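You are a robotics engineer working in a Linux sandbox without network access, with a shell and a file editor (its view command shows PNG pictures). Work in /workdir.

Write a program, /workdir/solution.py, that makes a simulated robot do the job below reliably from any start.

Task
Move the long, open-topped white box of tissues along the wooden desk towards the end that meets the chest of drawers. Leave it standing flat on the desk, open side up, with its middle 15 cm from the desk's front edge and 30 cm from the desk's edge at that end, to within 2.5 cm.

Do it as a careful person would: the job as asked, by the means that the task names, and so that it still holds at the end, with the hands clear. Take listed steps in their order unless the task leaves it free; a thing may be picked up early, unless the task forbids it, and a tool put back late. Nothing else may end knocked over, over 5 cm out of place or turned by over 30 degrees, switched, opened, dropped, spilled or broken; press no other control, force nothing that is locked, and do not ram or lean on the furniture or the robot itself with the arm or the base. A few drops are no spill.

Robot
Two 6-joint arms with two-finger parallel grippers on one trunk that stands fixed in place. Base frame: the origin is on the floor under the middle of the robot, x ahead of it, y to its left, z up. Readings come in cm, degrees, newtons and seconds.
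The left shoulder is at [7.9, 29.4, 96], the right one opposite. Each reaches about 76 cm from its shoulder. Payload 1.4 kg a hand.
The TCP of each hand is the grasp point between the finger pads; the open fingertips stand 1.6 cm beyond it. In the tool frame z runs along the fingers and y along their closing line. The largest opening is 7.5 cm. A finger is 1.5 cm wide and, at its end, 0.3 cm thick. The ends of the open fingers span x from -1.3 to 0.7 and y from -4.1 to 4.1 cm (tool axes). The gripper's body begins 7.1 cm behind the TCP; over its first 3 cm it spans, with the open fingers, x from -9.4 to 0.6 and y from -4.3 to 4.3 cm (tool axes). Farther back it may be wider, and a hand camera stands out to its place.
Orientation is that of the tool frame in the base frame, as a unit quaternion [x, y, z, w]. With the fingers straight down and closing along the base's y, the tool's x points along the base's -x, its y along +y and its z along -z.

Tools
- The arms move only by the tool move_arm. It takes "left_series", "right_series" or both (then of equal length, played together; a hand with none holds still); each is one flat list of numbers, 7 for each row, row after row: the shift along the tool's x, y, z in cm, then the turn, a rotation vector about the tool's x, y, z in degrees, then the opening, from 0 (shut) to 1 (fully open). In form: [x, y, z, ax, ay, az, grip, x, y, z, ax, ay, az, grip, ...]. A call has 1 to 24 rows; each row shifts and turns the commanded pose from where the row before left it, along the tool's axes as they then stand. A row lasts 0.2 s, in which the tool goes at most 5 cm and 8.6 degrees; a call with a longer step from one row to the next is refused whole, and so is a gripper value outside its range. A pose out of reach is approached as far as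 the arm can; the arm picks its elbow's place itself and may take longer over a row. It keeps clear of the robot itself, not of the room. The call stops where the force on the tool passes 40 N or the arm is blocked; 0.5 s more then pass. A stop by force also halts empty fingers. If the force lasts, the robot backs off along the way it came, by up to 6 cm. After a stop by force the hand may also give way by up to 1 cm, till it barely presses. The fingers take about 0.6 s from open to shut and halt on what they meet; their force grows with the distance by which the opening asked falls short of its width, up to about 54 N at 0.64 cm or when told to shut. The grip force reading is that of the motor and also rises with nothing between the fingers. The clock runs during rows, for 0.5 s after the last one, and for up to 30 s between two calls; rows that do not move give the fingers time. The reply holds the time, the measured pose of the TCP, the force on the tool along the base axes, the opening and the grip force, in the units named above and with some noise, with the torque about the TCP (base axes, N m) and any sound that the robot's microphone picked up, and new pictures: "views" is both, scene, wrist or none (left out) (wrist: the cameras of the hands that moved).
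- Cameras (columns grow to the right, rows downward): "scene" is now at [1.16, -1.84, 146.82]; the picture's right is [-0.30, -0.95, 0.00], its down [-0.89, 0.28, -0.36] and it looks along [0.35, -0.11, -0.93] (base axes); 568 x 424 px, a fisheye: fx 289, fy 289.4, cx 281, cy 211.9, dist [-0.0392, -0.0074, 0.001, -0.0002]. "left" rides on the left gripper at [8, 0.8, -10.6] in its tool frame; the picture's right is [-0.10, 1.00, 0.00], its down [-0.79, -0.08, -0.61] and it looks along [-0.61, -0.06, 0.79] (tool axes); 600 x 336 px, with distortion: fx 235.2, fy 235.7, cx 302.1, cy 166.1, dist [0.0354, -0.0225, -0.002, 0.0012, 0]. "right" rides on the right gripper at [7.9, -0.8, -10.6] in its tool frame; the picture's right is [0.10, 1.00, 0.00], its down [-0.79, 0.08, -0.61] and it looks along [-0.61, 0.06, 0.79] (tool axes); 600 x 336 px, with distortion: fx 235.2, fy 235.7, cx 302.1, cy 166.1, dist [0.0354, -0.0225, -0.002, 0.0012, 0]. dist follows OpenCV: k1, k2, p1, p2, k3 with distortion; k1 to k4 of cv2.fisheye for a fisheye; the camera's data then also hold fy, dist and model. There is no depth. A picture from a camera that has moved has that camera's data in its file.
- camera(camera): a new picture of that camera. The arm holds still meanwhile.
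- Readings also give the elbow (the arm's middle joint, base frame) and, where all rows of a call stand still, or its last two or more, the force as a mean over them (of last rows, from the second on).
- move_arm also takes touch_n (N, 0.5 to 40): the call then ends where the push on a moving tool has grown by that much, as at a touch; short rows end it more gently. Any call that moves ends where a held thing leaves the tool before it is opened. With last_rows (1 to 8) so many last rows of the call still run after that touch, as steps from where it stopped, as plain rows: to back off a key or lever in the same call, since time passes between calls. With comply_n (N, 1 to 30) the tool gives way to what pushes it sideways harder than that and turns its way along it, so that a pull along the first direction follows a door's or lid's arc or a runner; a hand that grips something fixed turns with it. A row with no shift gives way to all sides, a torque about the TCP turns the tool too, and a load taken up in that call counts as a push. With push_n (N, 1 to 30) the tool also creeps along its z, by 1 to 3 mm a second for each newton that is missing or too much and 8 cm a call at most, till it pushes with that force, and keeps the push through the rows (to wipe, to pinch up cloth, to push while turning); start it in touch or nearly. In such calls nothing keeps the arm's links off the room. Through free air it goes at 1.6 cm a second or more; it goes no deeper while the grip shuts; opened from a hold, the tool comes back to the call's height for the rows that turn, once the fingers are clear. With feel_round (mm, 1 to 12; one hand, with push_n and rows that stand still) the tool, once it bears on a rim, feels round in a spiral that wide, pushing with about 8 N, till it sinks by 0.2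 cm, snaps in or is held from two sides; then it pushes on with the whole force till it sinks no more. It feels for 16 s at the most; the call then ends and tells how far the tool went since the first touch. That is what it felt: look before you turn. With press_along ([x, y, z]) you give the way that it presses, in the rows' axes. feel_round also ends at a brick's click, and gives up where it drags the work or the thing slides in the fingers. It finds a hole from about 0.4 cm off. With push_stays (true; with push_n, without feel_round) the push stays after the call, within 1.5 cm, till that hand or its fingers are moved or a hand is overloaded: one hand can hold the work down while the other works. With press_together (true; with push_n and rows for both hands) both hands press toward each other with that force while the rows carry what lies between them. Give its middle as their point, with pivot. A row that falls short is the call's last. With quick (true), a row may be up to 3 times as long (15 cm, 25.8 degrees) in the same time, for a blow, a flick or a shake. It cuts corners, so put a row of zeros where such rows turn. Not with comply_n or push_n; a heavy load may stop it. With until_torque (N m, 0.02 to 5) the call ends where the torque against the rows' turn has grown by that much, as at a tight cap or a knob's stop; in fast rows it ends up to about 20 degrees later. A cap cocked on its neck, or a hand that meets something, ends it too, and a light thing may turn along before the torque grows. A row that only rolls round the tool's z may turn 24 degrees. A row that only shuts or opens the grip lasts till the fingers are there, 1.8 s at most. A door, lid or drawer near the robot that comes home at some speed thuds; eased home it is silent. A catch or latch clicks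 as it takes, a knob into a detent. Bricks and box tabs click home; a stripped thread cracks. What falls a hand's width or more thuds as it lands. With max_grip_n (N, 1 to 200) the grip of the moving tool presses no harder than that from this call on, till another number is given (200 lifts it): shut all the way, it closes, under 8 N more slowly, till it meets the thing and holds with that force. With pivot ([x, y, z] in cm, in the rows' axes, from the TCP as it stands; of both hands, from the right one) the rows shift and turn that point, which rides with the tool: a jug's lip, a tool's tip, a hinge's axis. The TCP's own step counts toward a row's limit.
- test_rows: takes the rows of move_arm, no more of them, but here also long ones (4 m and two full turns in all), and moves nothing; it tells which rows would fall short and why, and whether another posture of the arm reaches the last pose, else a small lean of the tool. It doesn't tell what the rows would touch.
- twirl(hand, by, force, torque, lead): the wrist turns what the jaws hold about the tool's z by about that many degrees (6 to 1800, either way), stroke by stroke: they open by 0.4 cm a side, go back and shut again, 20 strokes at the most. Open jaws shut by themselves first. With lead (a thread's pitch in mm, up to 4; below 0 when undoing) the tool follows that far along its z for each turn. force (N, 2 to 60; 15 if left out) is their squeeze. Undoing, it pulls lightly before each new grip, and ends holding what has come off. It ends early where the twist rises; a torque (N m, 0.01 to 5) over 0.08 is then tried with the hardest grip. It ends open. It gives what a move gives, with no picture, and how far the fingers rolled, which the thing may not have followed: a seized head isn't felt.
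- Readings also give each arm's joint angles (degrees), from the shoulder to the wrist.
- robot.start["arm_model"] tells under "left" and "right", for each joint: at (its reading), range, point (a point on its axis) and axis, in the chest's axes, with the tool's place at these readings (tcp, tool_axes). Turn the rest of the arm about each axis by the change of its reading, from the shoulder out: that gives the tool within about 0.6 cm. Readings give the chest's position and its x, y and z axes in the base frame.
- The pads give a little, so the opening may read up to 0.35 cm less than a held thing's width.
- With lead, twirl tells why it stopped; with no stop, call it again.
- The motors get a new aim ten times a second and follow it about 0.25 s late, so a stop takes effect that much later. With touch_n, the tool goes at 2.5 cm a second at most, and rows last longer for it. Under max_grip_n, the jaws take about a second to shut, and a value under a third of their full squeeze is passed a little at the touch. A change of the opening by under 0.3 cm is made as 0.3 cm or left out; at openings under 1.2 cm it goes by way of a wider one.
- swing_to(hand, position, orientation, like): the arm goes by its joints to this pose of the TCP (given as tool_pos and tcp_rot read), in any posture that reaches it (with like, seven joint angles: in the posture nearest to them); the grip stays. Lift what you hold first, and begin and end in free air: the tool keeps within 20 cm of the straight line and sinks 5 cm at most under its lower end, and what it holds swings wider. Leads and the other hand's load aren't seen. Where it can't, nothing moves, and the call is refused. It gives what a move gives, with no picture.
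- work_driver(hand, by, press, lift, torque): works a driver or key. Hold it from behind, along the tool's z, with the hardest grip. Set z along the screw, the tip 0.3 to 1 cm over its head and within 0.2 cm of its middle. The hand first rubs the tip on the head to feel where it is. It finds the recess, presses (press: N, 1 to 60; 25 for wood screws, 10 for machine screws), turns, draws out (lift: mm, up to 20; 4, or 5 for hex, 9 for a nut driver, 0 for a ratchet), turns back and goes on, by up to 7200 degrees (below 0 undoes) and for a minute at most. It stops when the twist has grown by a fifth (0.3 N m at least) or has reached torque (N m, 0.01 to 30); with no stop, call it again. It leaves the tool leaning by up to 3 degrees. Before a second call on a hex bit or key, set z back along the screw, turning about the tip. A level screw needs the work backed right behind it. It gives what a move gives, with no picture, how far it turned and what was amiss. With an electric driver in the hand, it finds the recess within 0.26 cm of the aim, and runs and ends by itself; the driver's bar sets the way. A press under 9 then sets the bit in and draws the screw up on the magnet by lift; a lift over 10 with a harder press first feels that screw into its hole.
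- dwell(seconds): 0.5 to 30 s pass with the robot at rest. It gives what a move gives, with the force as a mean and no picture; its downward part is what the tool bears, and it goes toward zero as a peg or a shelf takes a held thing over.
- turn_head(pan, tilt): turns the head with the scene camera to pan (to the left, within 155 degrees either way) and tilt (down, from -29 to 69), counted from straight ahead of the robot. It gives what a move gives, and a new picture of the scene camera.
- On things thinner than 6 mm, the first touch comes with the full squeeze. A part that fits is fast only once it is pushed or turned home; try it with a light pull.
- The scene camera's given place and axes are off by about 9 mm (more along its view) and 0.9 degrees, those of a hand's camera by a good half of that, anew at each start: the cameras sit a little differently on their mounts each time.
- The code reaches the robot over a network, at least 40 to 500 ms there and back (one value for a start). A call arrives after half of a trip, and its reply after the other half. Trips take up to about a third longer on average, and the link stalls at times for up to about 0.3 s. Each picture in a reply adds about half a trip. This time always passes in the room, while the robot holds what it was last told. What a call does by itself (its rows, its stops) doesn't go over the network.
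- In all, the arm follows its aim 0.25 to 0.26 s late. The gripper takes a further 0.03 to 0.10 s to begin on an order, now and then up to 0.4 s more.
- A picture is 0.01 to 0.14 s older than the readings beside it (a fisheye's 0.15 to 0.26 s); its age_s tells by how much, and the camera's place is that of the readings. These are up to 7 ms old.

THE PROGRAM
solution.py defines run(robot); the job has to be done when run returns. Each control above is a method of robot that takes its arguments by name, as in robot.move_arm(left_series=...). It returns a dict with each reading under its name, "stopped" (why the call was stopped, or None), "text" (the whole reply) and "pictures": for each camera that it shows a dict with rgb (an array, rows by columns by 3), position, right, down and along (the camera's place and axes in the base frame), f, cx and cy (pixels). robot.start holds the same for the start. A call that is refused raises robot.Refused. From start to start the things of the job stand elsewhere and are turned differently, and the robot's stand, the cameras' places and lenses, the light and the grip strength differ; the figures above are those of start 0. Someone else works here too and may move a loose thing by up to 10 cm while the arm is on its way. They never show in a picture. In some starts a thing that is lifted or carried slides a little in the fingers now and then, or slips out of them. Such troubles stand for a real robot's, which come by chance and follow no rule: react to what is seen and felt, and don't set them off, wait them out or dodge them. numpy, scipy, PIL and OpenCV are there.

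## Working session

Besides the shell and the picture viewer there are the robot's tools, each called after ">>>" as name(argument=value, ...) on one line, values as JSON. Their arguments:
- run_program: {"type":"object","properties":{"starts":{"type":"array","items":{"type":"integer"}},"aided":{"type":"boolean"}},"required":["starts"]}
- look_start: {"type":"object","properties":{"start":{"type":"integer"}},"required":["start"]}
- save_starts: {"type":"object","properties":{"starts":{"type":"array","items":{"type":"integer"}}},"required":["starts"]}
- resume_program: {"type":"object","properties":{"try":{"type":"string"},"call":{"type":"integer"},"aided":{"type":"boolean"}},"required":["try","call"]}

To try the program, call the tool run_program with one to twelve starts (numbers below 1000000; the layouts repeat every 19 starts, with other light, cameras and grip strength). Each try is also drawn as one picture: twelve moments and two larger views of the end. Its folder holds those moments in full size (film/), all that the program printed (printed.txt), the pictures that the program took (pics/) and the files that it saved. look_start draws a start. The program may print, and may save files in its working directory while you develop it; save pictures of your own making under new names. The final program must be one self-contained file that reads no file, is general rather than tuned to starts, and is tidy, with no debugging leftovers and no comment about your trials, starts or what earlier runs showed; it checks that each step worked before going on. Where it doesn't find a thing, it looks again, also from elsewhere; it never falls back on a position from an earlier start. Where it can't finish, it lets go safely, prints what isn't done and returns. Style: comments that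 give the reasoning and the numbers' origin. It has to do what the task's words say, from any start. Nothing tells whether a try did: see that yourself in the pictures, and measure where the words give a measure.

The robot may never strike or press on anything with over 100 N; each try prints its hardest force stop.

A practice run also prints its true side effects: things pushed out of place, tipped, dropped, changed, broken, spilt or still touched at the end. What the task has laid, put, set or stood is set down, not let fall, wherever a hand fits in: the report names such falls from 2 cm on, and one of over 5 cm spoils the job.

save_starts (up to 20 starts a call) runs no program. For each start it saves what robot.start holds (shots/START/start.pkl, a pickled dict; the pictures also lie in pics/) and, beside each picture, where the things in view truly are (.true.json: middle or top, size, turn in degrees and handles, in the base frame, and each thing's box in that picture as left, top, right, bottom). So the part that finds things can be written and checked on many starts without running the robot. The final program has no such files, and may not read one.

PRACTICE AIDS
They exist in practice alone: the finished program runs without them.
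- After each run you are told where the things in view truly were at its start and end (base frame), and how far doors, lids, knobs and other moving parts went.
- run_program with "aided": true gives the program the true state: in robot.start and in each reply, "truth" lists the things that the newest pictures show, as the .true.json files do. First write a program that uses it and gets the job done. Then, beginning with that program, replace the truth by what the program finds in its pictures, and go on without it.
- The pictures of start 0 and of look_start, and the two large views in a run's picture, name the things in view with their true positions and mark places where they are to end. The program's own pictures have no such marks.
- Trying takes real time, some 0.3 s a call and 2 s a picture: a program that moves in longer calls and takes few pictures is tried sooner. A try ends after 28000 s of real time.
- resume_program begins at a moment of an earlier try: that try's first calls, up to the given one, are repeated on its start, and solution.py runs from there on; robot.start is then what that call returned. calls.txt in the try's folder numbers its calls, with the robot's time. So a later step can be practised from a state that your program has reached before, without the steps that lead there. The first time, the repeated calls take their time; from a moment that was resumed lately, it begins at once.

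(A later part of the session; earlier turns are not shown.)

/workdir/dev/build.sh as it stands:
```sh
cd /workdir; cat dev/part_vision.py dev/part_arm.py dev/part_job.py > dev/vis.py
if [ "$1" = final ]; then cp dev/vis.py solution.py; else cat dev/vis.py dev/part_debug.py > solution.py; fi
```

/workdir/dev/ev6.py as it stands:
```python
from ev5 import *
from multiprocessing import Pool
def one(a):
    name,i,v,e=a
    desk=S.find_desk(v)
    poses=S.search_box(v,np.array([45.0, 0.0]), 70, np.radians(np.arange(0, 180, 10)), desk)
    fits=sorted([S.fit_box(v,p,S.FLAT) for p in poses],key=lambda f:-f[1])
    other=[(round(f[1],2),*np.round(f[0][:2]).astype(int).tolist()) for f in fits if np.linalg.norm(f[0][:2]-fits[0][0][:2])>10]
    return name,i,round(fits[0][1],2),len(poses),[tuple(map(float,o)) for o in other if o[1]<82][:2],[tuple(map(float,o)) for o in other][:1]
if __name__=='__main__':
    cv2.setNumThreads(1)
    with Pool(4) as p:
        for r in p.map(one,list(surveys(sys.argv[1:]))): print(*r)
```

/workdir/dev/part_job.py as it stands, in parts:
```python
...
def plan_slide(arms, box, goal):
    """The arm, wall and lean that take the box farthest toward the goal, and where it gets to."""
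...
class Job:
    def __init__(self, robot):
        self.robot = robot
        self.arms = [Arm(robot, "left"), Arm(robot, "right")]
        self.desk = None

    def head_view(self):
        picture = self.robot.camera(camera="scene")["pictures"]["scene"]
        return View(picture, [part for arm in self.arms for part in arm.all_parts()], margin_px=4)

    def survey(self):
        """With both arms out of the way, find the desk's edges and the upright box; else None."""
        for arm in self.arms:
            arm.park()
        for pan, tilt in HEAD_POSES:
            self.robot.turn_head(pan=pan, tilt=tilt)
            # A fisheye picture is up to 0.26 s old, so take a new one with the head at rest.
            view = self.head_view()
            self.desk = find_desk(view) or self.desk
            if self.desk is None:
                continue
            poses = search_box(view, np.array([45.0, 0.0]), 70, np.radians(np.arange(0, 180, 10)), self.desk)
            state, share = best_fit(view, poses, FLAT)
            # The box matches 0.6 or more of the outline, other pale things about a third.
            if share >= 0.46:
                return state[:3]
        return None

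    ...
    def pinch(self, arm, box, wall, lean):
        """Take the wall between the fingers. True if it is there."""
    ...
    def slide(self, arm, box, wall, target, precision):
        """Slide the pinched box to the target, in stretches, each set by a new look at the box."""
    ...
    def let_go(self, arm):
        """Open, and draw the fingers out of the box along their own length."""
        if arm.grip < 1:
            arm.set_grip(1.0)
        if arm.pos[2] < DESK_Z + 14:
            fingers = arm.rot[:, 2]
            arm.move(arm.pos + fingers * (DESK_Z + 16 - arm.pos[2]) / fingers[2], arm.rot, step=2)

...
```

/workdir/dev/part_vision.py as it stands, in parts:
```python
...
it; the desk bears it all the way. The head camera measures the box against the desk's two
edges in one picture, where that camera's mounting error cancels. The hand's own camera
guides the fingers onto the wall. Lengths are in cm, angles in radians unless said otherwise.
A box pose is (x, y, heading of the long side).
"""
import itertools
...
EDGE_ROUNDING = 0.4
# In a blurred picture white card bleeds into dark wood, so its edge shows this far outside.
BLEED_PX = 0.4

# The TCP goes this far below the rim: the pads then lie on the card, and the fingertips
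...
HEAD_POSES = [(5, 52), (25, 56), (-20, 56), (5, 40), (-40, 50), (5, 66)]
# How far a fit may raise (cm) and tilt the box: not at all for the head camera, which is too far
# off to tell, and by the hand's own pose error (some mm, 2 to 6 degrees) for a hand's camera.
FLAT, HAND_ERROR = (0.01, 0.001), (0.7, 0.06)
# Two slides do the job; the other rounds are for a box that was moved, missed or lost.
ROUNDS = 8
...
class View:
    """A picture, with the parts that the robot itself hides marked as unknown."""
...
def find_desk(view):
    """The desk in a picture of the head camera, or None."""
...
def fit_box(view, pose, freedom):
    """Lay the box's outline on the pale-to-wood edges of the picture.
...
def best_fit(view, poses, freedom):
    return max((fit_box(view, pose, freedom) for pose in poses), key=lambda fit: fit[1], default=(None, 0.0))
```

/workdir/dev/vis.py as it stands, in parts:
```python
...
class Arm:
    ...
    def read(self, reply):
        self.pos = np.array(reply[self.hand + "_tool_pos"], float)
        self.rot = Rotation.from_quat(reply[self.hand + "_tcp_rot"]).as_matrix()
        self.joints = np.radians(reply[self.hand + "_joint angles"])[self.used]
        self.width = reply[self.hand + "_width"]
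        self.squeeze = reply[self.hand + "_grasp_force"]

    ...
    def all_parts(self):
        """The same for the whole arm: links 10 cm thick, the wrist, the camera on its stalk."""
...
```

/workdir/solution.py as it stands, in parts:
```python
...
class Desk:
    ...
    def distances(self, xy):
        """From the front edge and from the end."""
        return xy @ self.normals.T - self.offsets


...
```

```bash
cd /workdir && python - <<'EOF'
def edit(p,pairs):
    s=open(p).read()
    for a,b in pairs:
        assert s.count(a)==1,(p,a,s.count(a))
        s=s.replace(a,b)
    open(p,'w').write(s)
edit('dev/part_vision.py',[
('''# In a blurred picture white card bleeds into dark wood, so its edge shows this far outside.
BLEED_PX = 0.4
''','''# In a blurred picture white card bleeds into dark wood: its edge shows half a pixel outside.
BLEED_PX = 0.5
'''),
('''edges in one picture, where that camera's mounting error cancels. The hand's own camera
guides the fingers onto the wall. Lengths are in cm, angles in radians unless said otherwise.
A box pose is (x, y, heading of the long side).
''','''edges in one picture, with the box's own size as the ruler, so that the camera's mounting
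error cancels. The hand's own camera guides the fingers onto the wall.

Lengths are in cm, angles in radians unless said otherwise. A box pose is (x, y, heading of
the long side).
'''),
('''# How far a fit may raise (cm) and tilt the box: not at all for the head camera, which is too far
# off to tell, and by the hand's own pose error (some mm, 2 to 6 degrees) for a hand's camera.
FLAT, HAND_ERROR = (0.01, 0.001), (0.7, 0.06)
''','''# How far a fit may raise (cm) and tilt the box. The head camera's 9 mm and 0.9 degrees, at 60 cm,
# show as a rise of up to 2 cm; a hand's pose is off by some mm and 2 to 6 degrees. A partly
# hidden box tells neither, and is fitted flat on the desk.
HEAD_ERROR, HAND_ERROR, FLAT = (2.0, 0.001), (0.7, 0.06), (0.01, 0.001)
'''),
])
edit('dev/part_job.py',[
('''        self.desk = None

    def head_view(self):
        picture = self.robot.camera(camera="scene")["pictures"]["scene"]
        return View(picture, [part for arm in self.arms for part in arm.all_parts()], margin_px=4)
''','''        self.desk = None
        # How much nearer to the desk top the head camera is than its data say.
        self.nearer = 0.0

    def head_view(self):
        picture = self.robot.camera(camera="scene")["pictures"]["scene"]
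        view = View(picture, [part for arm in self.arms for part in arm.all_parts()], margin_px=4)
        view.position[2] -= self.nearer
        return view
'''),
('''            state, share = best_fit(view, poses, FLAT)
            # The box matches 0.6 or more of the outline, other pale things about a third.
            if share >= 0.46:
                return state[:3]
''','''            state, share = best_fit(view, poses, HEAD_ERROR)
            # The box matches some 0.8 of the outline, other pale things about half as much.
            if share >= 0.55:
                # A box that seems raised is only nearer, and so is the desk round it. Each cm of
                # that would falsify the 30 cm by 0.4 cm, so measure the edges anew.
                self.nearer += state[3]
                view.position[2] -= state[3]
                self.desk = find_desk(view) or self.desk
                return state[:3]
'''),
])
edit('dev/ev6.py',[('S.fit_box(v,p,S.FLAT)','S.fit_box(v,p,S.HEAD_ERROR)'),('len(poses),[tuple(map(float,o)) for o in other if o[1]<82][:2],','round(fits[0][0][3],1),'),('Pool(4)','Pool(2)'),('np.round(f[0][:2])','np.round(f[0][[0,1,3]])')])
EOF
sh dev/build.sh; python dev/ev6.py 'runs/00[679]_*' | awk '{printf "%s %s %s %s %s %s %s %s | ", $1,$2,$3,$4,$5,$6,$7,$8; if (NR%2==0) print ""}'
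```

```text
006_start0 0 0.81 -0.4 [(0.36, 86.0, 5.0, -9.0)] | 006_start0 7 0.87 -1.3 [(0.35, 85.0, 5.0, -9.0)] | 
006_start0 10 0.92 -0.9 [(0.37, 86.0, 5.0, -9.0)] | 006_start0 16 0.79 -0.4 [(0.35, 86.0, 5.0, -9.0)] | 
006_start1 0 0.78 0.1 []    | 006_start1 10 0.74 1.4 [(0.31, 57.0, 41.0, 0.0)] | 
006_start11 0 0.83 -1.1 [(0.39, 90.0, 4.0, -8.0)] | 006_start11 8 0.98 -1.2 [(0.37, 89.0, 4.0, -8.0)] | 
006_start11 15 0.89 -0.4 [(0.39, 89.0, 4.0, -8.0)] | 006_start13 0 0.81 1.8 [(0.38, 85.0, -1.0, -7.0)] | 
006_start13 8 0.85 1.4 [(0.4, 85.0, -1.0, -6.0)] | 006_start4 0 0.85 -0.6 [(0.37, 88.0, 10.0, -7.0)] | 
006_start4 8 0.94 -0.1 [(0.39, 56.0, 38.0, -1.0)] | 006_start6 0 0.79 0.3 [(0.39, 87.0, -1.0, -9.0)] | 
006_start6 10 0.82 0.4 [(0.39, 87.0, -1.0, -9.0)] | 006_start6 17 0.86 0.8 [(0.39, 87.0, -1.0, -9.0)] | 
007_start21 0 0.74 -0.3 [(0.37, 84.0, 10.0, -9.0)] | 007_start21 3 0.92 -0.1 [(0.37, 84.0, 10.0, -8.0)] | 
007_start21 11 0.82 -0.9 [(0.37, 84.0, 10.0, -8.0)] | 007_start21 18 0.85 -0.6 [(0.37, 84.0, 10.0, -8.0)] | 
007_start22 0 0.83 -0.1 [(0.37, 82.0, 9.0, -8.0)] | 007_start22 10 0.9 -0.6 [(0.39, 82.0, 9.0, -8.0)] | 
007_start22 13 0.95 -0.4 [(0.38, 82.0, 9.0, -8.0)] | 007_start22 20 0.84 0.4 [(0.39, 82.0, 9.0, -8.0)] | 
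007_start24 0 0.79 -1.3 [(0.36, 87.0, 3.0, -11.0)] | 007_start24 15 0.87 -2.0 [(0.37, 85.0, 3.0, -9.0)] | 
007_start24 23 0.87 -1.5 [(0.28, 82.0, 1.0, -5.0)] | 007_start26 0 0.81 0.6 [(0.39, 87.0, -3.0, -8.0)] | 
007_start26 9 0.8 0.2 [(0.37, 87.0, -3.0, -9.0)] | 007_start27 0 0.87 -1.3 [(0.18, 60.0, 29.0, 1.0)] | 
007_start27 7 0.96 -0.0 []    | 007_start27 14 0.9 0.7 [(0.25, 60.0, 26.0, 0.0)] | 
007_start28 0 0.79 -1.7 [(0.37, 91.0, -2.0, -9.0)] | 007_start28 9 0.78 -1.6 [(0.39, 83.0, 0.0, -2.0)] | 
007_start29 0 0.83 -2.0 [(0.31, 72.0, 6.0, 2.0)] | 007_start29 8 0.83 -1.2 [(0.35, 79.0, -52.0, 0.0)] | 
007_start31 0 0.76 0.7 [(0.35, 86.0, 5.0, -7.0)] | 007_start31 13 0.87 1.1 [(0.35, 87.0, 5.0, -8.0)] | 
007_start31 16 0.99 0.9 [(0.36, 86.0, 5.0, -6.0)] | 007_start31 23 0.77 1.9 [(0.35, 86.0, 5.0, -6.0)] | 
007_start33 0 0.99 -0.9 [(0.38, 87.0, -2.0, -10.0)] | 007_start33 9 0.88 -1.2 [(0.37, 87.0, -2.0, -10.0)] | 
007_start34 0 0.81 -0.3 [(0.28, 77.0, 5.0, 1.0)] | 007_start34 8 0.83 -0.6 [(0.28, 77.0, 5.0, 1.0)] | 
007_start34 14 0.86 -0.6 [(0.37, 79.0, 4.0, -8.0)] | 007_start35 0 0.9 0.2 [(0.37, 90.0, 10.0, -8.0)] | 
007_start35 11 0.99 -0.3 [(0.37, 88.0, 10.0, -7.0)] | 007_start35 22 0.81 0.7 [(0.37, 90.0, 10.0, -8.0)] | 
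007_start36 0 0.8 1.6 [(0.4, 84.0, 4.0, -6.0)] | 007_start36 3 0.99 1.6 [(0.39, 84.0, 5.0, -6.0)] | 
007_start36 17 0.83 1.6 [(0.39, 84.0, 4.0, -7.0)] | 007_start36 24 0.8 2.2 [(0.4, 84.0, 4.0, -6.0)] | 
009_start33 0 0.97 -1.0 [(0.39, 86.0, -2.0, -9.0)] | 009_start33 10 0.86 -1.1 [(0.39, 86.0, -2.0, -9.0)] | 
009_start35 0 0.9 0.2 [(0.37, 90.0, 10.0, -8.0)] | 009_start35 7 0.89 -0.8 [(0.38, 89.0, 10.0, -8.0)] | 
009_start35 19 0.86 0.6 [(0.35, 89.0, 10.0, -8.0)] | 009_start39 0 0.83 -0.9 [(0.38, 88.0, 10.0, -8.0)] | 
009_start39 10 0.92 -0.1 [(0.37, 88.0, 10.0, -8.0)] | 009_start42 0 0.82 0.8 [(0.38, 88.0, 12.0, -5.0)] | 
009_start42 10 0.83 2.9 [(0.37, 88.0, 12.0, -6.0)] | 009_start43 0 0.77 -0.2 [(0.39, 88.0, 3.0, -10.0)] | 
009_start43 3 0.83 -2.4 [(0.39, 88.0, 3.0, -10.0)] | 009_start43 11 0.87 -0.5 [(0.37, 87.0, 3.0, -10.0)] | 
009_start46 0 0.78 -2.8 [(0.38, 88.0, 1.0, -9.0)] | 009_start46 6 0.99 -2.0 [(0.38, 88.0, 1.0, -8.0)] | 
009_start46 13 0.76 -1.5 [(0.37, 88.0, 1.0, -9.0)] | 009_start47 0 0.74 0.2 [(0.38, 90.0, -2.0, -8.0)] | 
009_start47 8 0.87 -0.2 [(0.38, 89.0, -1.0, -7.0)] | 009_start47 15 0.76 0.6 [(0.37, 89.0, -1.0, -7.0)] | 
009_start49 0 0.82 -1.0 [(0.41, 89.0, 6.0, -8.0)] | 009_start49 3 0.74 -0.4 [(0.4, 89.0, 6.0, -8.0)] | 
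009_start49 11 0.99 -0.8 [(0.41, 89.0, 6.0, -8.0)] | 009_start49 22 0.86 -0.1 [(0.4, 89.0, 6.0, -8.0)] | 
009_start50 0 0.82 -1.0 [(0.37, 85.0, 3.0, -8.0)] | 009_start50 7 0.86 -0.4 [(0.4, 85.0, 4.0, -8.0)] | 
009_start50 14 0.84 -0.0 [(0.38, 86.0, 3.0, -9.0)] | 009_start51 0 0.83 0.4 [(0.37, 83.0, 0.0, -8.0)] | 
009_start51 8 0.85 -0.0 [(0.37, 83.0, 0.0, -8.0)] | 009_start55 0 0.77 0.1 [(0.37, 86.0, 6.0, -7.0)] | 
009_start55 8 0.87 -0.7 [(0.39, 86.0, 6.0, -8.0)] | 009_start55 15 0.84 -0.1 [(0.38, 86.0, 6.0, -8.0)] | 
009_start56 0 0.91 -0.8 [(0.37, 79.0, 10.0, -8.0)] | 009_start56 8 0.9 -1.6 [(0.36, 78.0, 10.0, -8.0)] | 
009_start56 21 0.82 -0.9 [(0.37, 78.0, 10.0, -8.0)] | 
```

```bash
cd /workdir && sed -i 's/if share >= 0.55:/if share >= 0.5:/' dev/part_job.py && sh dev/build.sh && cat > dev/part_stress.py <<'EOF'

# ---- stress prelude (practice only)
_work=Job.work
def _w(self):
    box=self.survey()
    k=int(round(abs(box[1])*10))%3
    d=[(9,0,0),(7,6,0.3),(7,-6,-0.3)][k]
    goal=box+d
    if self.desk.distances(box[:2])[0]<13: goal=box+[-3,-8,0.4]
    print('STRESS',box,goal)
    for _ in range(2):
        plan=plan_slide(self.arms,box,goal)
        if plan is None or np.linalg.norm(box[:2]-goal[:2])<2: break
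        arm,wall,lean,target=plan
        if self.pinch(arm,box,wall,lean): self.slide(arm,box,wall,target,1.0)
        self.let_go(arm)
        box=self.survey()
        if box is None: break
    print('STRESS now',box)
    self.desk=None;self.nearer=0.0
    return _work(self)
Job.work=_w
EOF
cat dev/part_stress.py >> solution.py
```

```text
(no output)
```

>>> run_program(starts=[42,49,54,50,48,41,51,43])

```text
start 42: the program ran to its end; ended at 128 s after 70 calls; force stops 0; side effects: none; picture: runs/010_start42/film.png
truly, at the start (base frame, cm): tissue box middle [62.3, -8.9, 78.6], turned -90.0 degrees; desk front strip top [54.5, -40.0, 75.0], turned -90.0 degrees; pencil drawer middle [61.2, 31.5, 64.4], slid to 0.0 (shut 0.0, open 31.2); cable drawer middle [61.2, -13.7, 64.4], slid to 0.0 (shut 0.0, open 31.2)
truly, at the end (base frame, cm): tissue box middle [56.0, 25.6, 78.6], turned -98.0 degrees; desk front strip top [54.5, -40.0, 75.0], turned -90.0 degrees
truly, parts that move: pencil drawer slides from 0 (shut) to 312 (open) mm: 0 at the start, 0 to 0 on the way, 0 at the end; cable drawer slides from 0 (shut) to 312 (open) mm: 0 at the start, 0 to 0 on the way, 0 at the end; front tripod leg turns from 0 (shut) to 55 (open) degrees: -0 at the start, -0 to -0 on the way, -0 at the end; lower tripod leg turns from 0 (shut) to 55 (open) degrees: -0 at the start, -0 to -0 on the way, -0 at the end; rear tripod leg turns from 0 (shut) to 55 (open) degrees: -0 at the start, -0 to -0 on the way, -0 at the end; hard case clasp turns from 0 (shut) to 100 (open) degrees: 0 at the start, 0 to 0 on the way, 0 at the end; drum of reel number fifteen turns from 0 (shut) to 360 (open) degrees: -29 at the start, -29 to -29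 on the way, -29 at the end; drum of reel number twelve turns from 0 (shut) to 360 (open) degrees: 52.5 at the start, 52.5 to 52.5 on the way, 52.5 at the end
STRESS [61.61 -7.19  1.55] [70.61 -7.19  1.55]
The box has been moved.
STRESS now [69.   -7.54  1.44]
The box's middle is 29.7 cm from the front edge and 65.1 cm from the end.
The box's middle is 19.0 cm from the front edge and 43.7 cm from the end.
The box's middle is 14.9 cm from the front edge and 29.6 cm from the end.
Done: the box stands in its place and the hands are clear.

start 49: the program ran to its end; ended at 112 s after 65 calls; force stops 0; side effects: none; picture: runs/010_start49/film.png
truly, at the start (base frame, cm): tissue box middle [61.5, -30.9, 78.6], turned -90.0 degrees; desk front strip top [54.5, -45.0, 75.0], turned -90.0 degrees; pencil drawer middle [61.2, 26.5, 64.4], slid to 0.0 (shut 0.0, open 31.2)
truly, at the end (base frame, cm): tissue box middle [56.1, 20.8, 78.6], turned -108.0 degrees; desk front strip top [54.5, -45.0, 75.0], turned -90.0 degrees
truly, parts that move: pencil drawer slides from 0 (shut) to 312 (open) mm: 0 at the start, 0 to 0 on the way, 0 at the end; cable drawer slides from 0 (shut) to 312 (open) mm: 0 at the start, 0 to 0 on the way, 0 at the end; top desk drawer slides from 0 (shut) to 343 (open) mm: 0 at the start, 0 to 0 on the way, 0 at the end; kettle switch turns from 0 (shut) to 14 (open) degrees: 0 at the start, 0 to 0 on the way, 0 at the end; middle desk drawer slides from 0 (shut) to 343 (open) mm: 0 at the start, 0 to 0 on the way, 0 at the end; drum of reel number fifteen turns from 0 (shut) to 360 (open) degrees: -29 at the start, -29 to -29 on the way, -29 at the end; kettle lid turns from 0 (shut) to 82 (open) degrees: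 -0 at the start, -0 to -0 on the way, -0 at the end; front tripod leg turns from 0 (shut) to 55 (open) degrees: -0 at the start, -0 to -0 on the way, -0 at the end
STRESS [ 61.58 -30.19   1.56] [ 68.58 -36.19   1.26]
STRESS now [ 68.46 -36.03   1.27]
The box's middle is 27.7 cm from the front edge and 87.4 cm from the end.
The box's middle is 17.5 cm from the front edge and 38.2 cm from the end.
The box's middle is 15.0 cm from the front edge and 29.4 cm from the end.
Done: the box stands in its place and the hands are clear.

start 54: the program ran to its end; ended at 156 s after 77 calls; force stops 0; side effects: none; picture: runs/010_start54/film.png
truly, at the start (base frame, cm): tissue box middle [61.8, -21.9, 78.6], turned -90.0 degrees; desk front strip top [54.5, -40.0, 75.0], turned -90.0 degrees; pencil drawer middle [61.2, 31.5, 64.4], slid to 0.0 (shut 0.0, open 31.2); top desk drawer middle [62.3, -60.0, 59.9], slid to 0.0 (shut 0.0, open 34.3); plug of reel number fifteen middle [73.8, -63.6, 77.2], turned 6.0 degrees
truly, at the end (base frame, cm): tissue box middle [55.2, 24.3, 78.6], turned -107.0 degrees; desk front strip top [54.5, -40.0, 75.0], turned -90.0 degrees
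truly, parts that move: pencil drawer slides from 0 (shut) to 312 (open) mm: 0 at the start, 0 to 0 on the way, 0 at the end; top desk drawer slides from 0 (shut) to 343 (open) mm: 0 at the start, 0 to 0 on the way, 0 at the end; cable drawer slides from 0 (shut) to 312 (open) mm: 0 at the start, 0 to 0 on the way, 0 at the end; kettle switch turns from 0 (shut) to 14 (open) degrees: 0 at the start, 0 to 0 on the way, 0 at the end; drum of reel number fifteen turns from 0 (shut) to 360 (open) degrees: -29 at the start, -29 to -29 on the way, -29 at the end; front tripod leg turns from 0 (shut) to 55 (open) degrees: -0 at the start, -0 to -0 on the way, -0 at the end; hard case clasp turns from 0 (shut) to 100 (open) degrees: 0 at the start, 0 to 0 on the way, 0 at the end; lower tripod leg turns from 0 (shut) to 55 (open) degrees: -0 at the start, -0 to -0 on the way, -0 at the end
STRESS [ 61.76 -21.79   1.56] [ 68.76 -27.79   1.26]
STRESS now [ 68.48 -27.43   1.33]
The box's middle is 27.7 cm from the front edge and 82.0 cm from the end.
The box's middle is 17.3 cm from the front edge and 42.3 cm from the end.
The box's middle is 13.9 cm from the front edge and 30.2 cm from the end.
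The box's middle is 14.1 cm from the front edge and 30.4 cm from the end.
Done: the box stands in its place and the hands are clear.

start 50: the program ran to its end; ended at 89 s after 52 calls; force stops 0; side effects: none; picture: runs/010_start50/film.png
truly, at the start (base frame, cm): tissue box middle [58.2, -10.4, 78.6], turned -90.0 degrees; desk front strip top [49.5, -45.0, 75.0], turned -90.0 degrees; pencil drawer middle [56.2, 26.5, 64.4], slid to 0.0 (shut 0.0, open 31.2)
truly, at the end (base frame, cm): tissue box middle [50.5, 20.2, 78.6], turned -88.0 degrees; desk front strip top [49.5, -45.0, 75.0], turned -90.0 degrees
truly, parts that move: pencil drawer slides from 0 (shut) to 312 (open) mm: 0 at the start, 0 to 0 on the way, 0 at the end; cable drawer slides from 0 (shut) to 312 (open) mm: 0 at the start, 0 to 0 on the way, 0 at the end; front tripod leg turns from 0 (shut) to 55 (open) degrees: -0 at the start, -0 to -0 on the way, -0 at the end; lower tripod leg turns from 0 (shut) to 55 (open) degrees: -0 at the start, -0 to -0 on the way, -0 at the end; rear tripod leg turns from 0 (shut) to 55 (open) degrees: -0 at the start, -0 to -0 on the way, -0 at the end; hard case clasp turns from 0 (shut) to 100 (open) degrees: 0 at the start, 0 to 0 on the way, 0 at the end
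STRESS [ 59.09 -11.08   1.56] [ 68.09 -11.08   1.56]
The box has been moved.
STRESS now [58.54 -4.44  1.6 ]
The box's middle is 22.5 cm from the front edge and 53.7 cm from the end.
The box's middle is 14.6 cm from the front edge and 29.6 cm from the end.
Done: the box stands in its place and the hands are clear.

start 48: the program ran to its end; ended at 138 s after 72 calls; force stops 0; side effects: none; picture: runs/010_start48/film.png
truly, at the start (base frame, cm): tissue box middle [53.0, -6.1, 78.6], turned -90.0 degrees; desk front strip top [44.5, -40.0, 75.0], turned -90.0 degrees; plug charger middle [66.2, -50.0, 76.2], turned -86.0 degrees; plug of reel number fifteen middle [63.8, -63.6, 77.2], turned 6.0 degrees; top desk drawer middle [52.3, -60.0, 59.9], slid to 0.0 (shut 0.0, open 34.3); cable drawer middle [51.2, -13.7, 64.4], slid to 0.0 (shut 0.0, open 31.2)
truly, at the end (base frame, cm): tissue box middle [46.3, 25.6, 78.6], turned -106.0 degrees; desk front strip top [44.5, -40.0, 75.0], turned -90.0 degrees
truly, parts that move: top desk drawer slides from 0 (shut) to 343 (open) mm: 0 at the start, 0 to 0 on the way, 0 at the end; cable drawer slides from 0 (shut) to 312 (open) mm: 0 at the start, 0 to 0 on the way, 0 at the end; hard case clasp turns from 0 (shut) to 100 (open) degrees: 0 at the start, 0 to 0 on the way, 0 at the end; front tripod leg turns from 0 (shut) to 55 (open) degrees: -0 at the start, -0 to -0 on the way, -0 at the end; lower tripod leg turns from 0 (shut) to 55 (open) degrees: -0 at the start, -0 to -0 on the way, -0 at the end; rear tripod leg turns from 0 (shut) to 55 (open) degrees: -0 at the start, -0 to -0 on the way, -0 at the end; drum of reel number fifteen turns from 0 (shut) to 360 (open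) degrees: -29 at the start, -29 to -29 on the way, -29 at the end; pencil drawer slides from 0 (shut) to 312 (open) mm: 0 at the start, 0 to 0 on the way, 0 at the end
STRESS [51.82 -5.63  1.56] [ 58.82 -11.63   1.26]
The box has been moved.
STRESS now [ 58.9  -11.18   1.29]
The box's middle is 29.2 cm from the front edge and 67.6 cm from the end.
The box's middle is 19.7 cm from the front edge and 42.4 cm from the end.
The box's middle is 14.8 cm from the front edge and 29.2 cm from the end.
Done: the box stands in its place and the hands are clear.

start 41: the program ran to its end; ended at 139 s after 85 calls; force stops 0; side effects: none; picture: runs/010_start41/film.png
truly, at the start (base frame, cm): tissue box middle [57.1, -29.3, 78.6], turned -90.0 degrees; desk front strip top [49.5, -45.0, 75.0], turned -90.0 degrees; top desk drawer middle [57.3, -65.0, 59.9], slid to 0.0 (shut 0.0, open 34.3); pencil drawer middle [56.2, 26.5, 64.4], slid to 0.0 (shut 0.0, open 31.2); plug of reel number fifteen middle [68.8, -68.6, 77.2], turned 6.0 degrees; plug charger middle [71.2, -55.0, 76.2], turned -86.0 degrees
truly, at the end (base frame, cm): tissue box middle [50.4, 19.9, 78.6], turned -98.0 degrees; desk front strip top [49.5, -45.0, 75.0], turned -90.0 degrees
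truly, parts that move: top desk drawer slides from 0 (shut) to 343 (open) mm: 0 at the start, 0 to 0 on the way, 0 at the end; pencil drawer slides from 0 (shut) to 312 (open) mm: 0 at the start, 0 to 0 on the way, 0 at the end; cable drawer slides from 0 (shut) to 312 (open) mm: 0 at the start, 0 to 0 on the way, 0 at the end; kettle switch turns from 0 (shut) to 14 (open) degrees: 0 at the start, 0 to 0 on the way, 0 at the end; drum of reel number fifteen turns from 0 (shut) to 360 (open) degrees: -29 at the start, -29.1 to -29 on the way, -29.1 at the end; front tripod leg turns from 0 (shut) to 55 (open) degrees: -0 at the start, -0 to -0 on the way, -0 at the end; hard case clasp turns from 0 (shut) to 100 (open) degrees: 0 at the start, 0 to 0 on the way, 0 at the end; lower tripod leg turns from 0 (shut) to 55 (open) degrees: -0 at the start, -0 to -0 on the way, -0 at the end
STRESS [ 59.5  -30.04   1.56] [ 68.5  -30.04   1.56]
STRESS now [ 66.76 -29.2    1.48]
The box's middle is 29.0 cm from the front edge and 78.4 cm from the end.
The box's middle is 16.2 cm from the front edge and 35.9 cm from the end.
The box's middle is 14.5 cm from the front edge and 30.1 cm from the end.
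Done: the box stands in its place and the hands are clear.

start 51: the program ran to its end; ended at 123 s after 64 calls; force stops 0; side effects: none; picture: runs/010_start51/film.png
truly, at the start (base frame, cm): tissue box middle [44.0, -23.0, 78.6], turned -90.0 degrees; desk front strip top [49.5, -50.0, 75.0], turned -90.0 degrees; pencil drawer middle [56.2, 21.5, 64.4], slid to 0.0 (shut 0.0, open 31.2); plug charger middle [71.2, -60.0, 76.2], turned -86.0 degrees
truly, at the end (base frame, cm): tissue box middle [50.5, 14.9, 78.6], turned -68.0 degrees; desk front strip top [49.5, -50.0, 75.0], turned -90.0 degrees
truly, parts that move: pencil drawer slides from 0 (shut) to 312 (open) mm: 0 at the start, 0 to 0 on the way, 0 at the end; cable drawer slides from 0 (shut) to 312 (open) mm: 0 at the start, 0 to 0 on the way, 0 at the end; top desk drawer slides from 0 (shut) to 343 (open) mm: 0 at the start, 0 to 0 on the way, 0 at the end; front tripod leg turns from 0 (shut) to 55 (open) degrees: -0 at the start, -0 to -0 on the way, -0 at the end; lower tripod leg turns from 0 (shut) to 55 (open) degrees: -0 at the start, -0 to -0 on the way, -0 at the end; rear tripod leg turns from 0 (shut) to 55 (open) degrees: -0 at the start, -0 to -0 on the way, -0 at the end
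STRESS [ 42.25 -22.61   1.58] [ 39.25 -30.61   1.98]
STRESS now [ 39.55 -30.88   1.97]
The box's middle is 5.3 cm from the front edge and 75.7 cm from the end.
The box's middle is 12.8 cm from the front edge and 42.0 cm from the end.
The box's middle is 14.7 cm from the front edge and 30.2 cm from the end.
Done: the box stands in its place and the hands are clear.

start 43: the program ran to its end; ended at 122 s after 64 calls; force stops 0; side effects: none; picture: runs/010_start43/film.png
truly, at the start (base frame, cm): tissue box middle [45.1, -15.3, 78.6], turned -90.0 degrees; desk front strip top [49.5, -45.0, 75.0], turned -90.0 degrees; plug charger middle [71.2, -55.0, 76.2], turned -86.0 degrees; plug of reel number fifteen middle [68.8, -68.6, 77.2], turned 6.0 degrees; top desk drawer middle [57.3, -65.0, 59.9], slid to 0.0 (shut 0.0, open 34.3)
truly, at the end (base frame, cm): tissue box middle [50.6, 20.1, 78.6], turned -68.0 degrees; desk front strip top [49.5, -45.0, 75.0], turned -90.0 degrees
truly, parts that move: top desk drawer slides from 0 (shut) to 343 (open) mm: 0 at the start, 0 to 0 on the way, 0 at the end; cable drawer slides from 0 (shut) to 312 (open) mm: 0 at the start, 0 to 0 on the way, 0 at the end; front tripod leg turns from 0 (shut) to 55 (open) degrees: -0 at the start, -0 to -0 on the way, -0 at the end; lower tripod leg turns from 0 (shut) to 55 (open) degrees: -0 at the start, -0 to -0 on the way, -0 at the end; rear tripod leg turns from 0 (shut) to 55 (open) degrees: -0 at the start, -0 to -0 on the way, -0 at the end; pencil drawer slides from 0 (shut) to 312 (open) mm: 0 at the start, 0 to 0 on the way, 0 at the end
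STRESS [ 46.52 -16.08   1.58] [ 43.52 -24.08   1.98]
STRESS now [ 44.16 -24.41   1.98]
The box's middle is 6.4 cm from the front edge and 73.4 cm from the end.
The box's middle is 11.7 cm from the front edge and 49.2 cm from the end.
The box's middle is 14.8 cm from the front edge and 30.0 cm from the end.
Done: the box stands in its place and the hands are clear.
```

```bash
cd /workdir && cat > dev/chk.py <<'EOF'
import glob,re,sys,numpy as np
np.set_printoptions(precision=2,suppress=True,linewidth=200)
for f in sorted(glob.glob(sys.argv[1]+'/moves.txt')):
    L=open(f).read().split('\n');held=False;E=[];el=[];F=[];reach=0;leans=[];sh=[];hs=[];w=[]
    for l in L:
        if l.startswith('PLAN') and 'None' not in l: leans.append(l.split("'")[1][0]+l.split(',')[2].strip())
        if l.startswith('FIT radial'): hs.append(float(l.split()[-2]))
        if l.startswith('FIT fisheye'): sh.append(float(l.split()[-2]))
        if 'out of reach' in l: reach+=1
        if 'max_grip_n' in l: held=True;w.append(tuple(l.split(']')[1].split()[:2]))
        elif re.match(r'   (left|right) ',l) and float(l.split(']')[1].split()[0])>7: held=False
        if 'asked' in l:
            v=[np.array(x.replace(',',' ').split(),float) for x in re.findall(r'\[([^\]]*)\]',l)]
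            el.append(v[5][2]);F.append(np.linalg.norm(v[3]))
            if held: E.append(v[1][2])
    print(f.split('/')[1],leans,'z err held %.1f..%.1f'%(min(E),max(E)),'n',len(E),'min elbow',min(el),'maxF %.0f'%max(F),'reach',reach,'hand share',min(hs),'head share',min(sh),w)
EOF
python dev/chk.py 'runs/0[01][90]_*'
```

```text
009_start33 ['r35'] z err held -0.1..0.3 n 5 min elbow 57.7 maxF 9 reach 0 hand share 0.83 head share 0.41 [('0.4', '24.4')]
009_start35 ['r25', 'l35'] z err held -0.2..0.1 n 9 min elbow 41.3 maxF 9 reach 0 hand share 0.73 head share 0.5 [('0.4', '22.3'), ('0.36', '20.4')]
009_start39 ['l35'] z err held -0.3..0.1 n 5 min elbow 54.1 maxF 12 reach 0 hand share 0.77 head share 0.52 [('0.36', '21.1')]
009_start42 ['l45'] z err held -0.1..0.0 n 5 min elbow 52.4 maxF 9 reach 0 hand share 0.72 head share 0.31 [('0.33', '20.8')]
009_start43 ['r15', 'l35'] z err held -0.1..-0.1 n 3 min elbow 74.8 maxF 9 reach 0 hand share 0.78 head share 0.43 [('0.37', '17.7')]
009_start46 ['r25', 'l25'] z err held -0.6..-0.0 n 3 min elbow 49.5 maxF 10 reach 0 hand share 0.81 head share 0.64 [('0.38', '18.4'), ('0.4', '10.6')]
009_start47 ['r25', 'l25'] z err held -0.1..0.2 n 5 min elbow 48.1 maxF 10 reach 0 hand share 0.87 head share 0.48 [('0.46', '10.9'), ('0.38', '16.0')]
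009_start49 ['r35', 'r25', 'l15'] z err held -0.7..0.3 n 9 min elbow 54.6 maxF 9 reach 0 hand share 0.84 head share 0.57 [('0.47', '12.0'), ('0.35', '14.7')]
009_start50 ['r25', 'l15'] z err held 0.0..0.2 n 4 min elbow 56.4 maxF 7 reach 0 hand share 0.79 head share 0.52 [('0.44', '12.8'), ('0.37', '15.4')]
009_start51 ['r35'] z err held -0.0..0.2 n 3 min elbow 62.3 maxF 9 reach 0 hand share 0.73 head share 0.43 [('0.3', '12.4')]
009_start55 ['r25', 'l15'] z err held -0.0..0.2 n 5 min elbow 64.2 maxF 12 reach 0 hand share 0.75 head share 0.48 [('0.3', '12.0'), ('0.36', '18.8')]
009_start56 ['r15', 'l15'] z err held -0.0..0.2 n 11 min elbow 46.4 maxF 9 reach 0 hand share 0.83 head share 0.54 [('0.41', '16.8'), ('0.37', '12.5')]
010_start41 ['r45', 'r45', 'r45', 'l15'] z err held -0.2..0.6 n 11 min elbow 66.7 maxF 17 reach 0 hand share 0.62 head share 0.42 [('0.4', '19.7'), ('0.4', '20.5'), ('0.4', '10.9'), ('0.34', '14.8')]
010_start42 ['r35', 'r52', 'r45', 'l25'] z err held -0.0..0.2 n 6 min elbow 47.2 maxF 9 reach 0 hand share 0.68 head share 0.39 [('0.46', '11.1'), ('0.3', '23.8'), ('0.4', '22.0')]
010_start43 ['r15', 'r15', 'r15', 'l15'] z err held -0.1..0.1 n 8 min elbow 49.7 maxF 9 reach 0 hand share 0.8 head share 0.47 [('0.3', '15.6'), ('0.3', '8.2'), ('0.35', '14.6')]
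010_start48 ['r15', 'r15', 'r25', 'l15'] z err held -0.0..0.7 n 7 min elbow 31.6 maxF 16 reach 0 hand share 0.73 head share 0.41 [('0.42', '12.3'), ('0.41', '15.1'), ('0.36', '19.8')]
010_start49 ['r45', 'r45', 'r45', 'l35'] z err held -0.2..0.9 n 8 min elbow 54.2 maxF 9 reach 0 hand share 0.73 head share 0.34 [('0.43', '11.8'), ('0.43', '11.5'), ('0.35', '18.7')]
010_start50 ['r25', 'r25', 'l35'] z err held -0.3..0.0 n 4 min elbow 59.7 maxF 8 reach 0 hand share 0.68 head share 0.48 [('0.44', '12.8'), ('0.37', '16.2')]
010_start51 ['r15', 'r15', 'r15', 'l15'] z err held -0.1..0.1 n 8 min elbow 43.5 maxF 12 reach 0 hand share 0.69 head share 0.56 [('0.3', '11.2'), ('0.46', '10.7'), ('0.36', '14.3')]
010_start54 ['r35', 'r45', 'r45', 'l25', 'l25'] z err held -0.1..0.5 n 7 min elbow 54.3 maxF 9 reach 0 hand share 0.86 head share 0.39 [('0.42', '22.0'), ('0.42', '15.0'), ('0.32', '19.0'), ('0.32', '21.0')]
```

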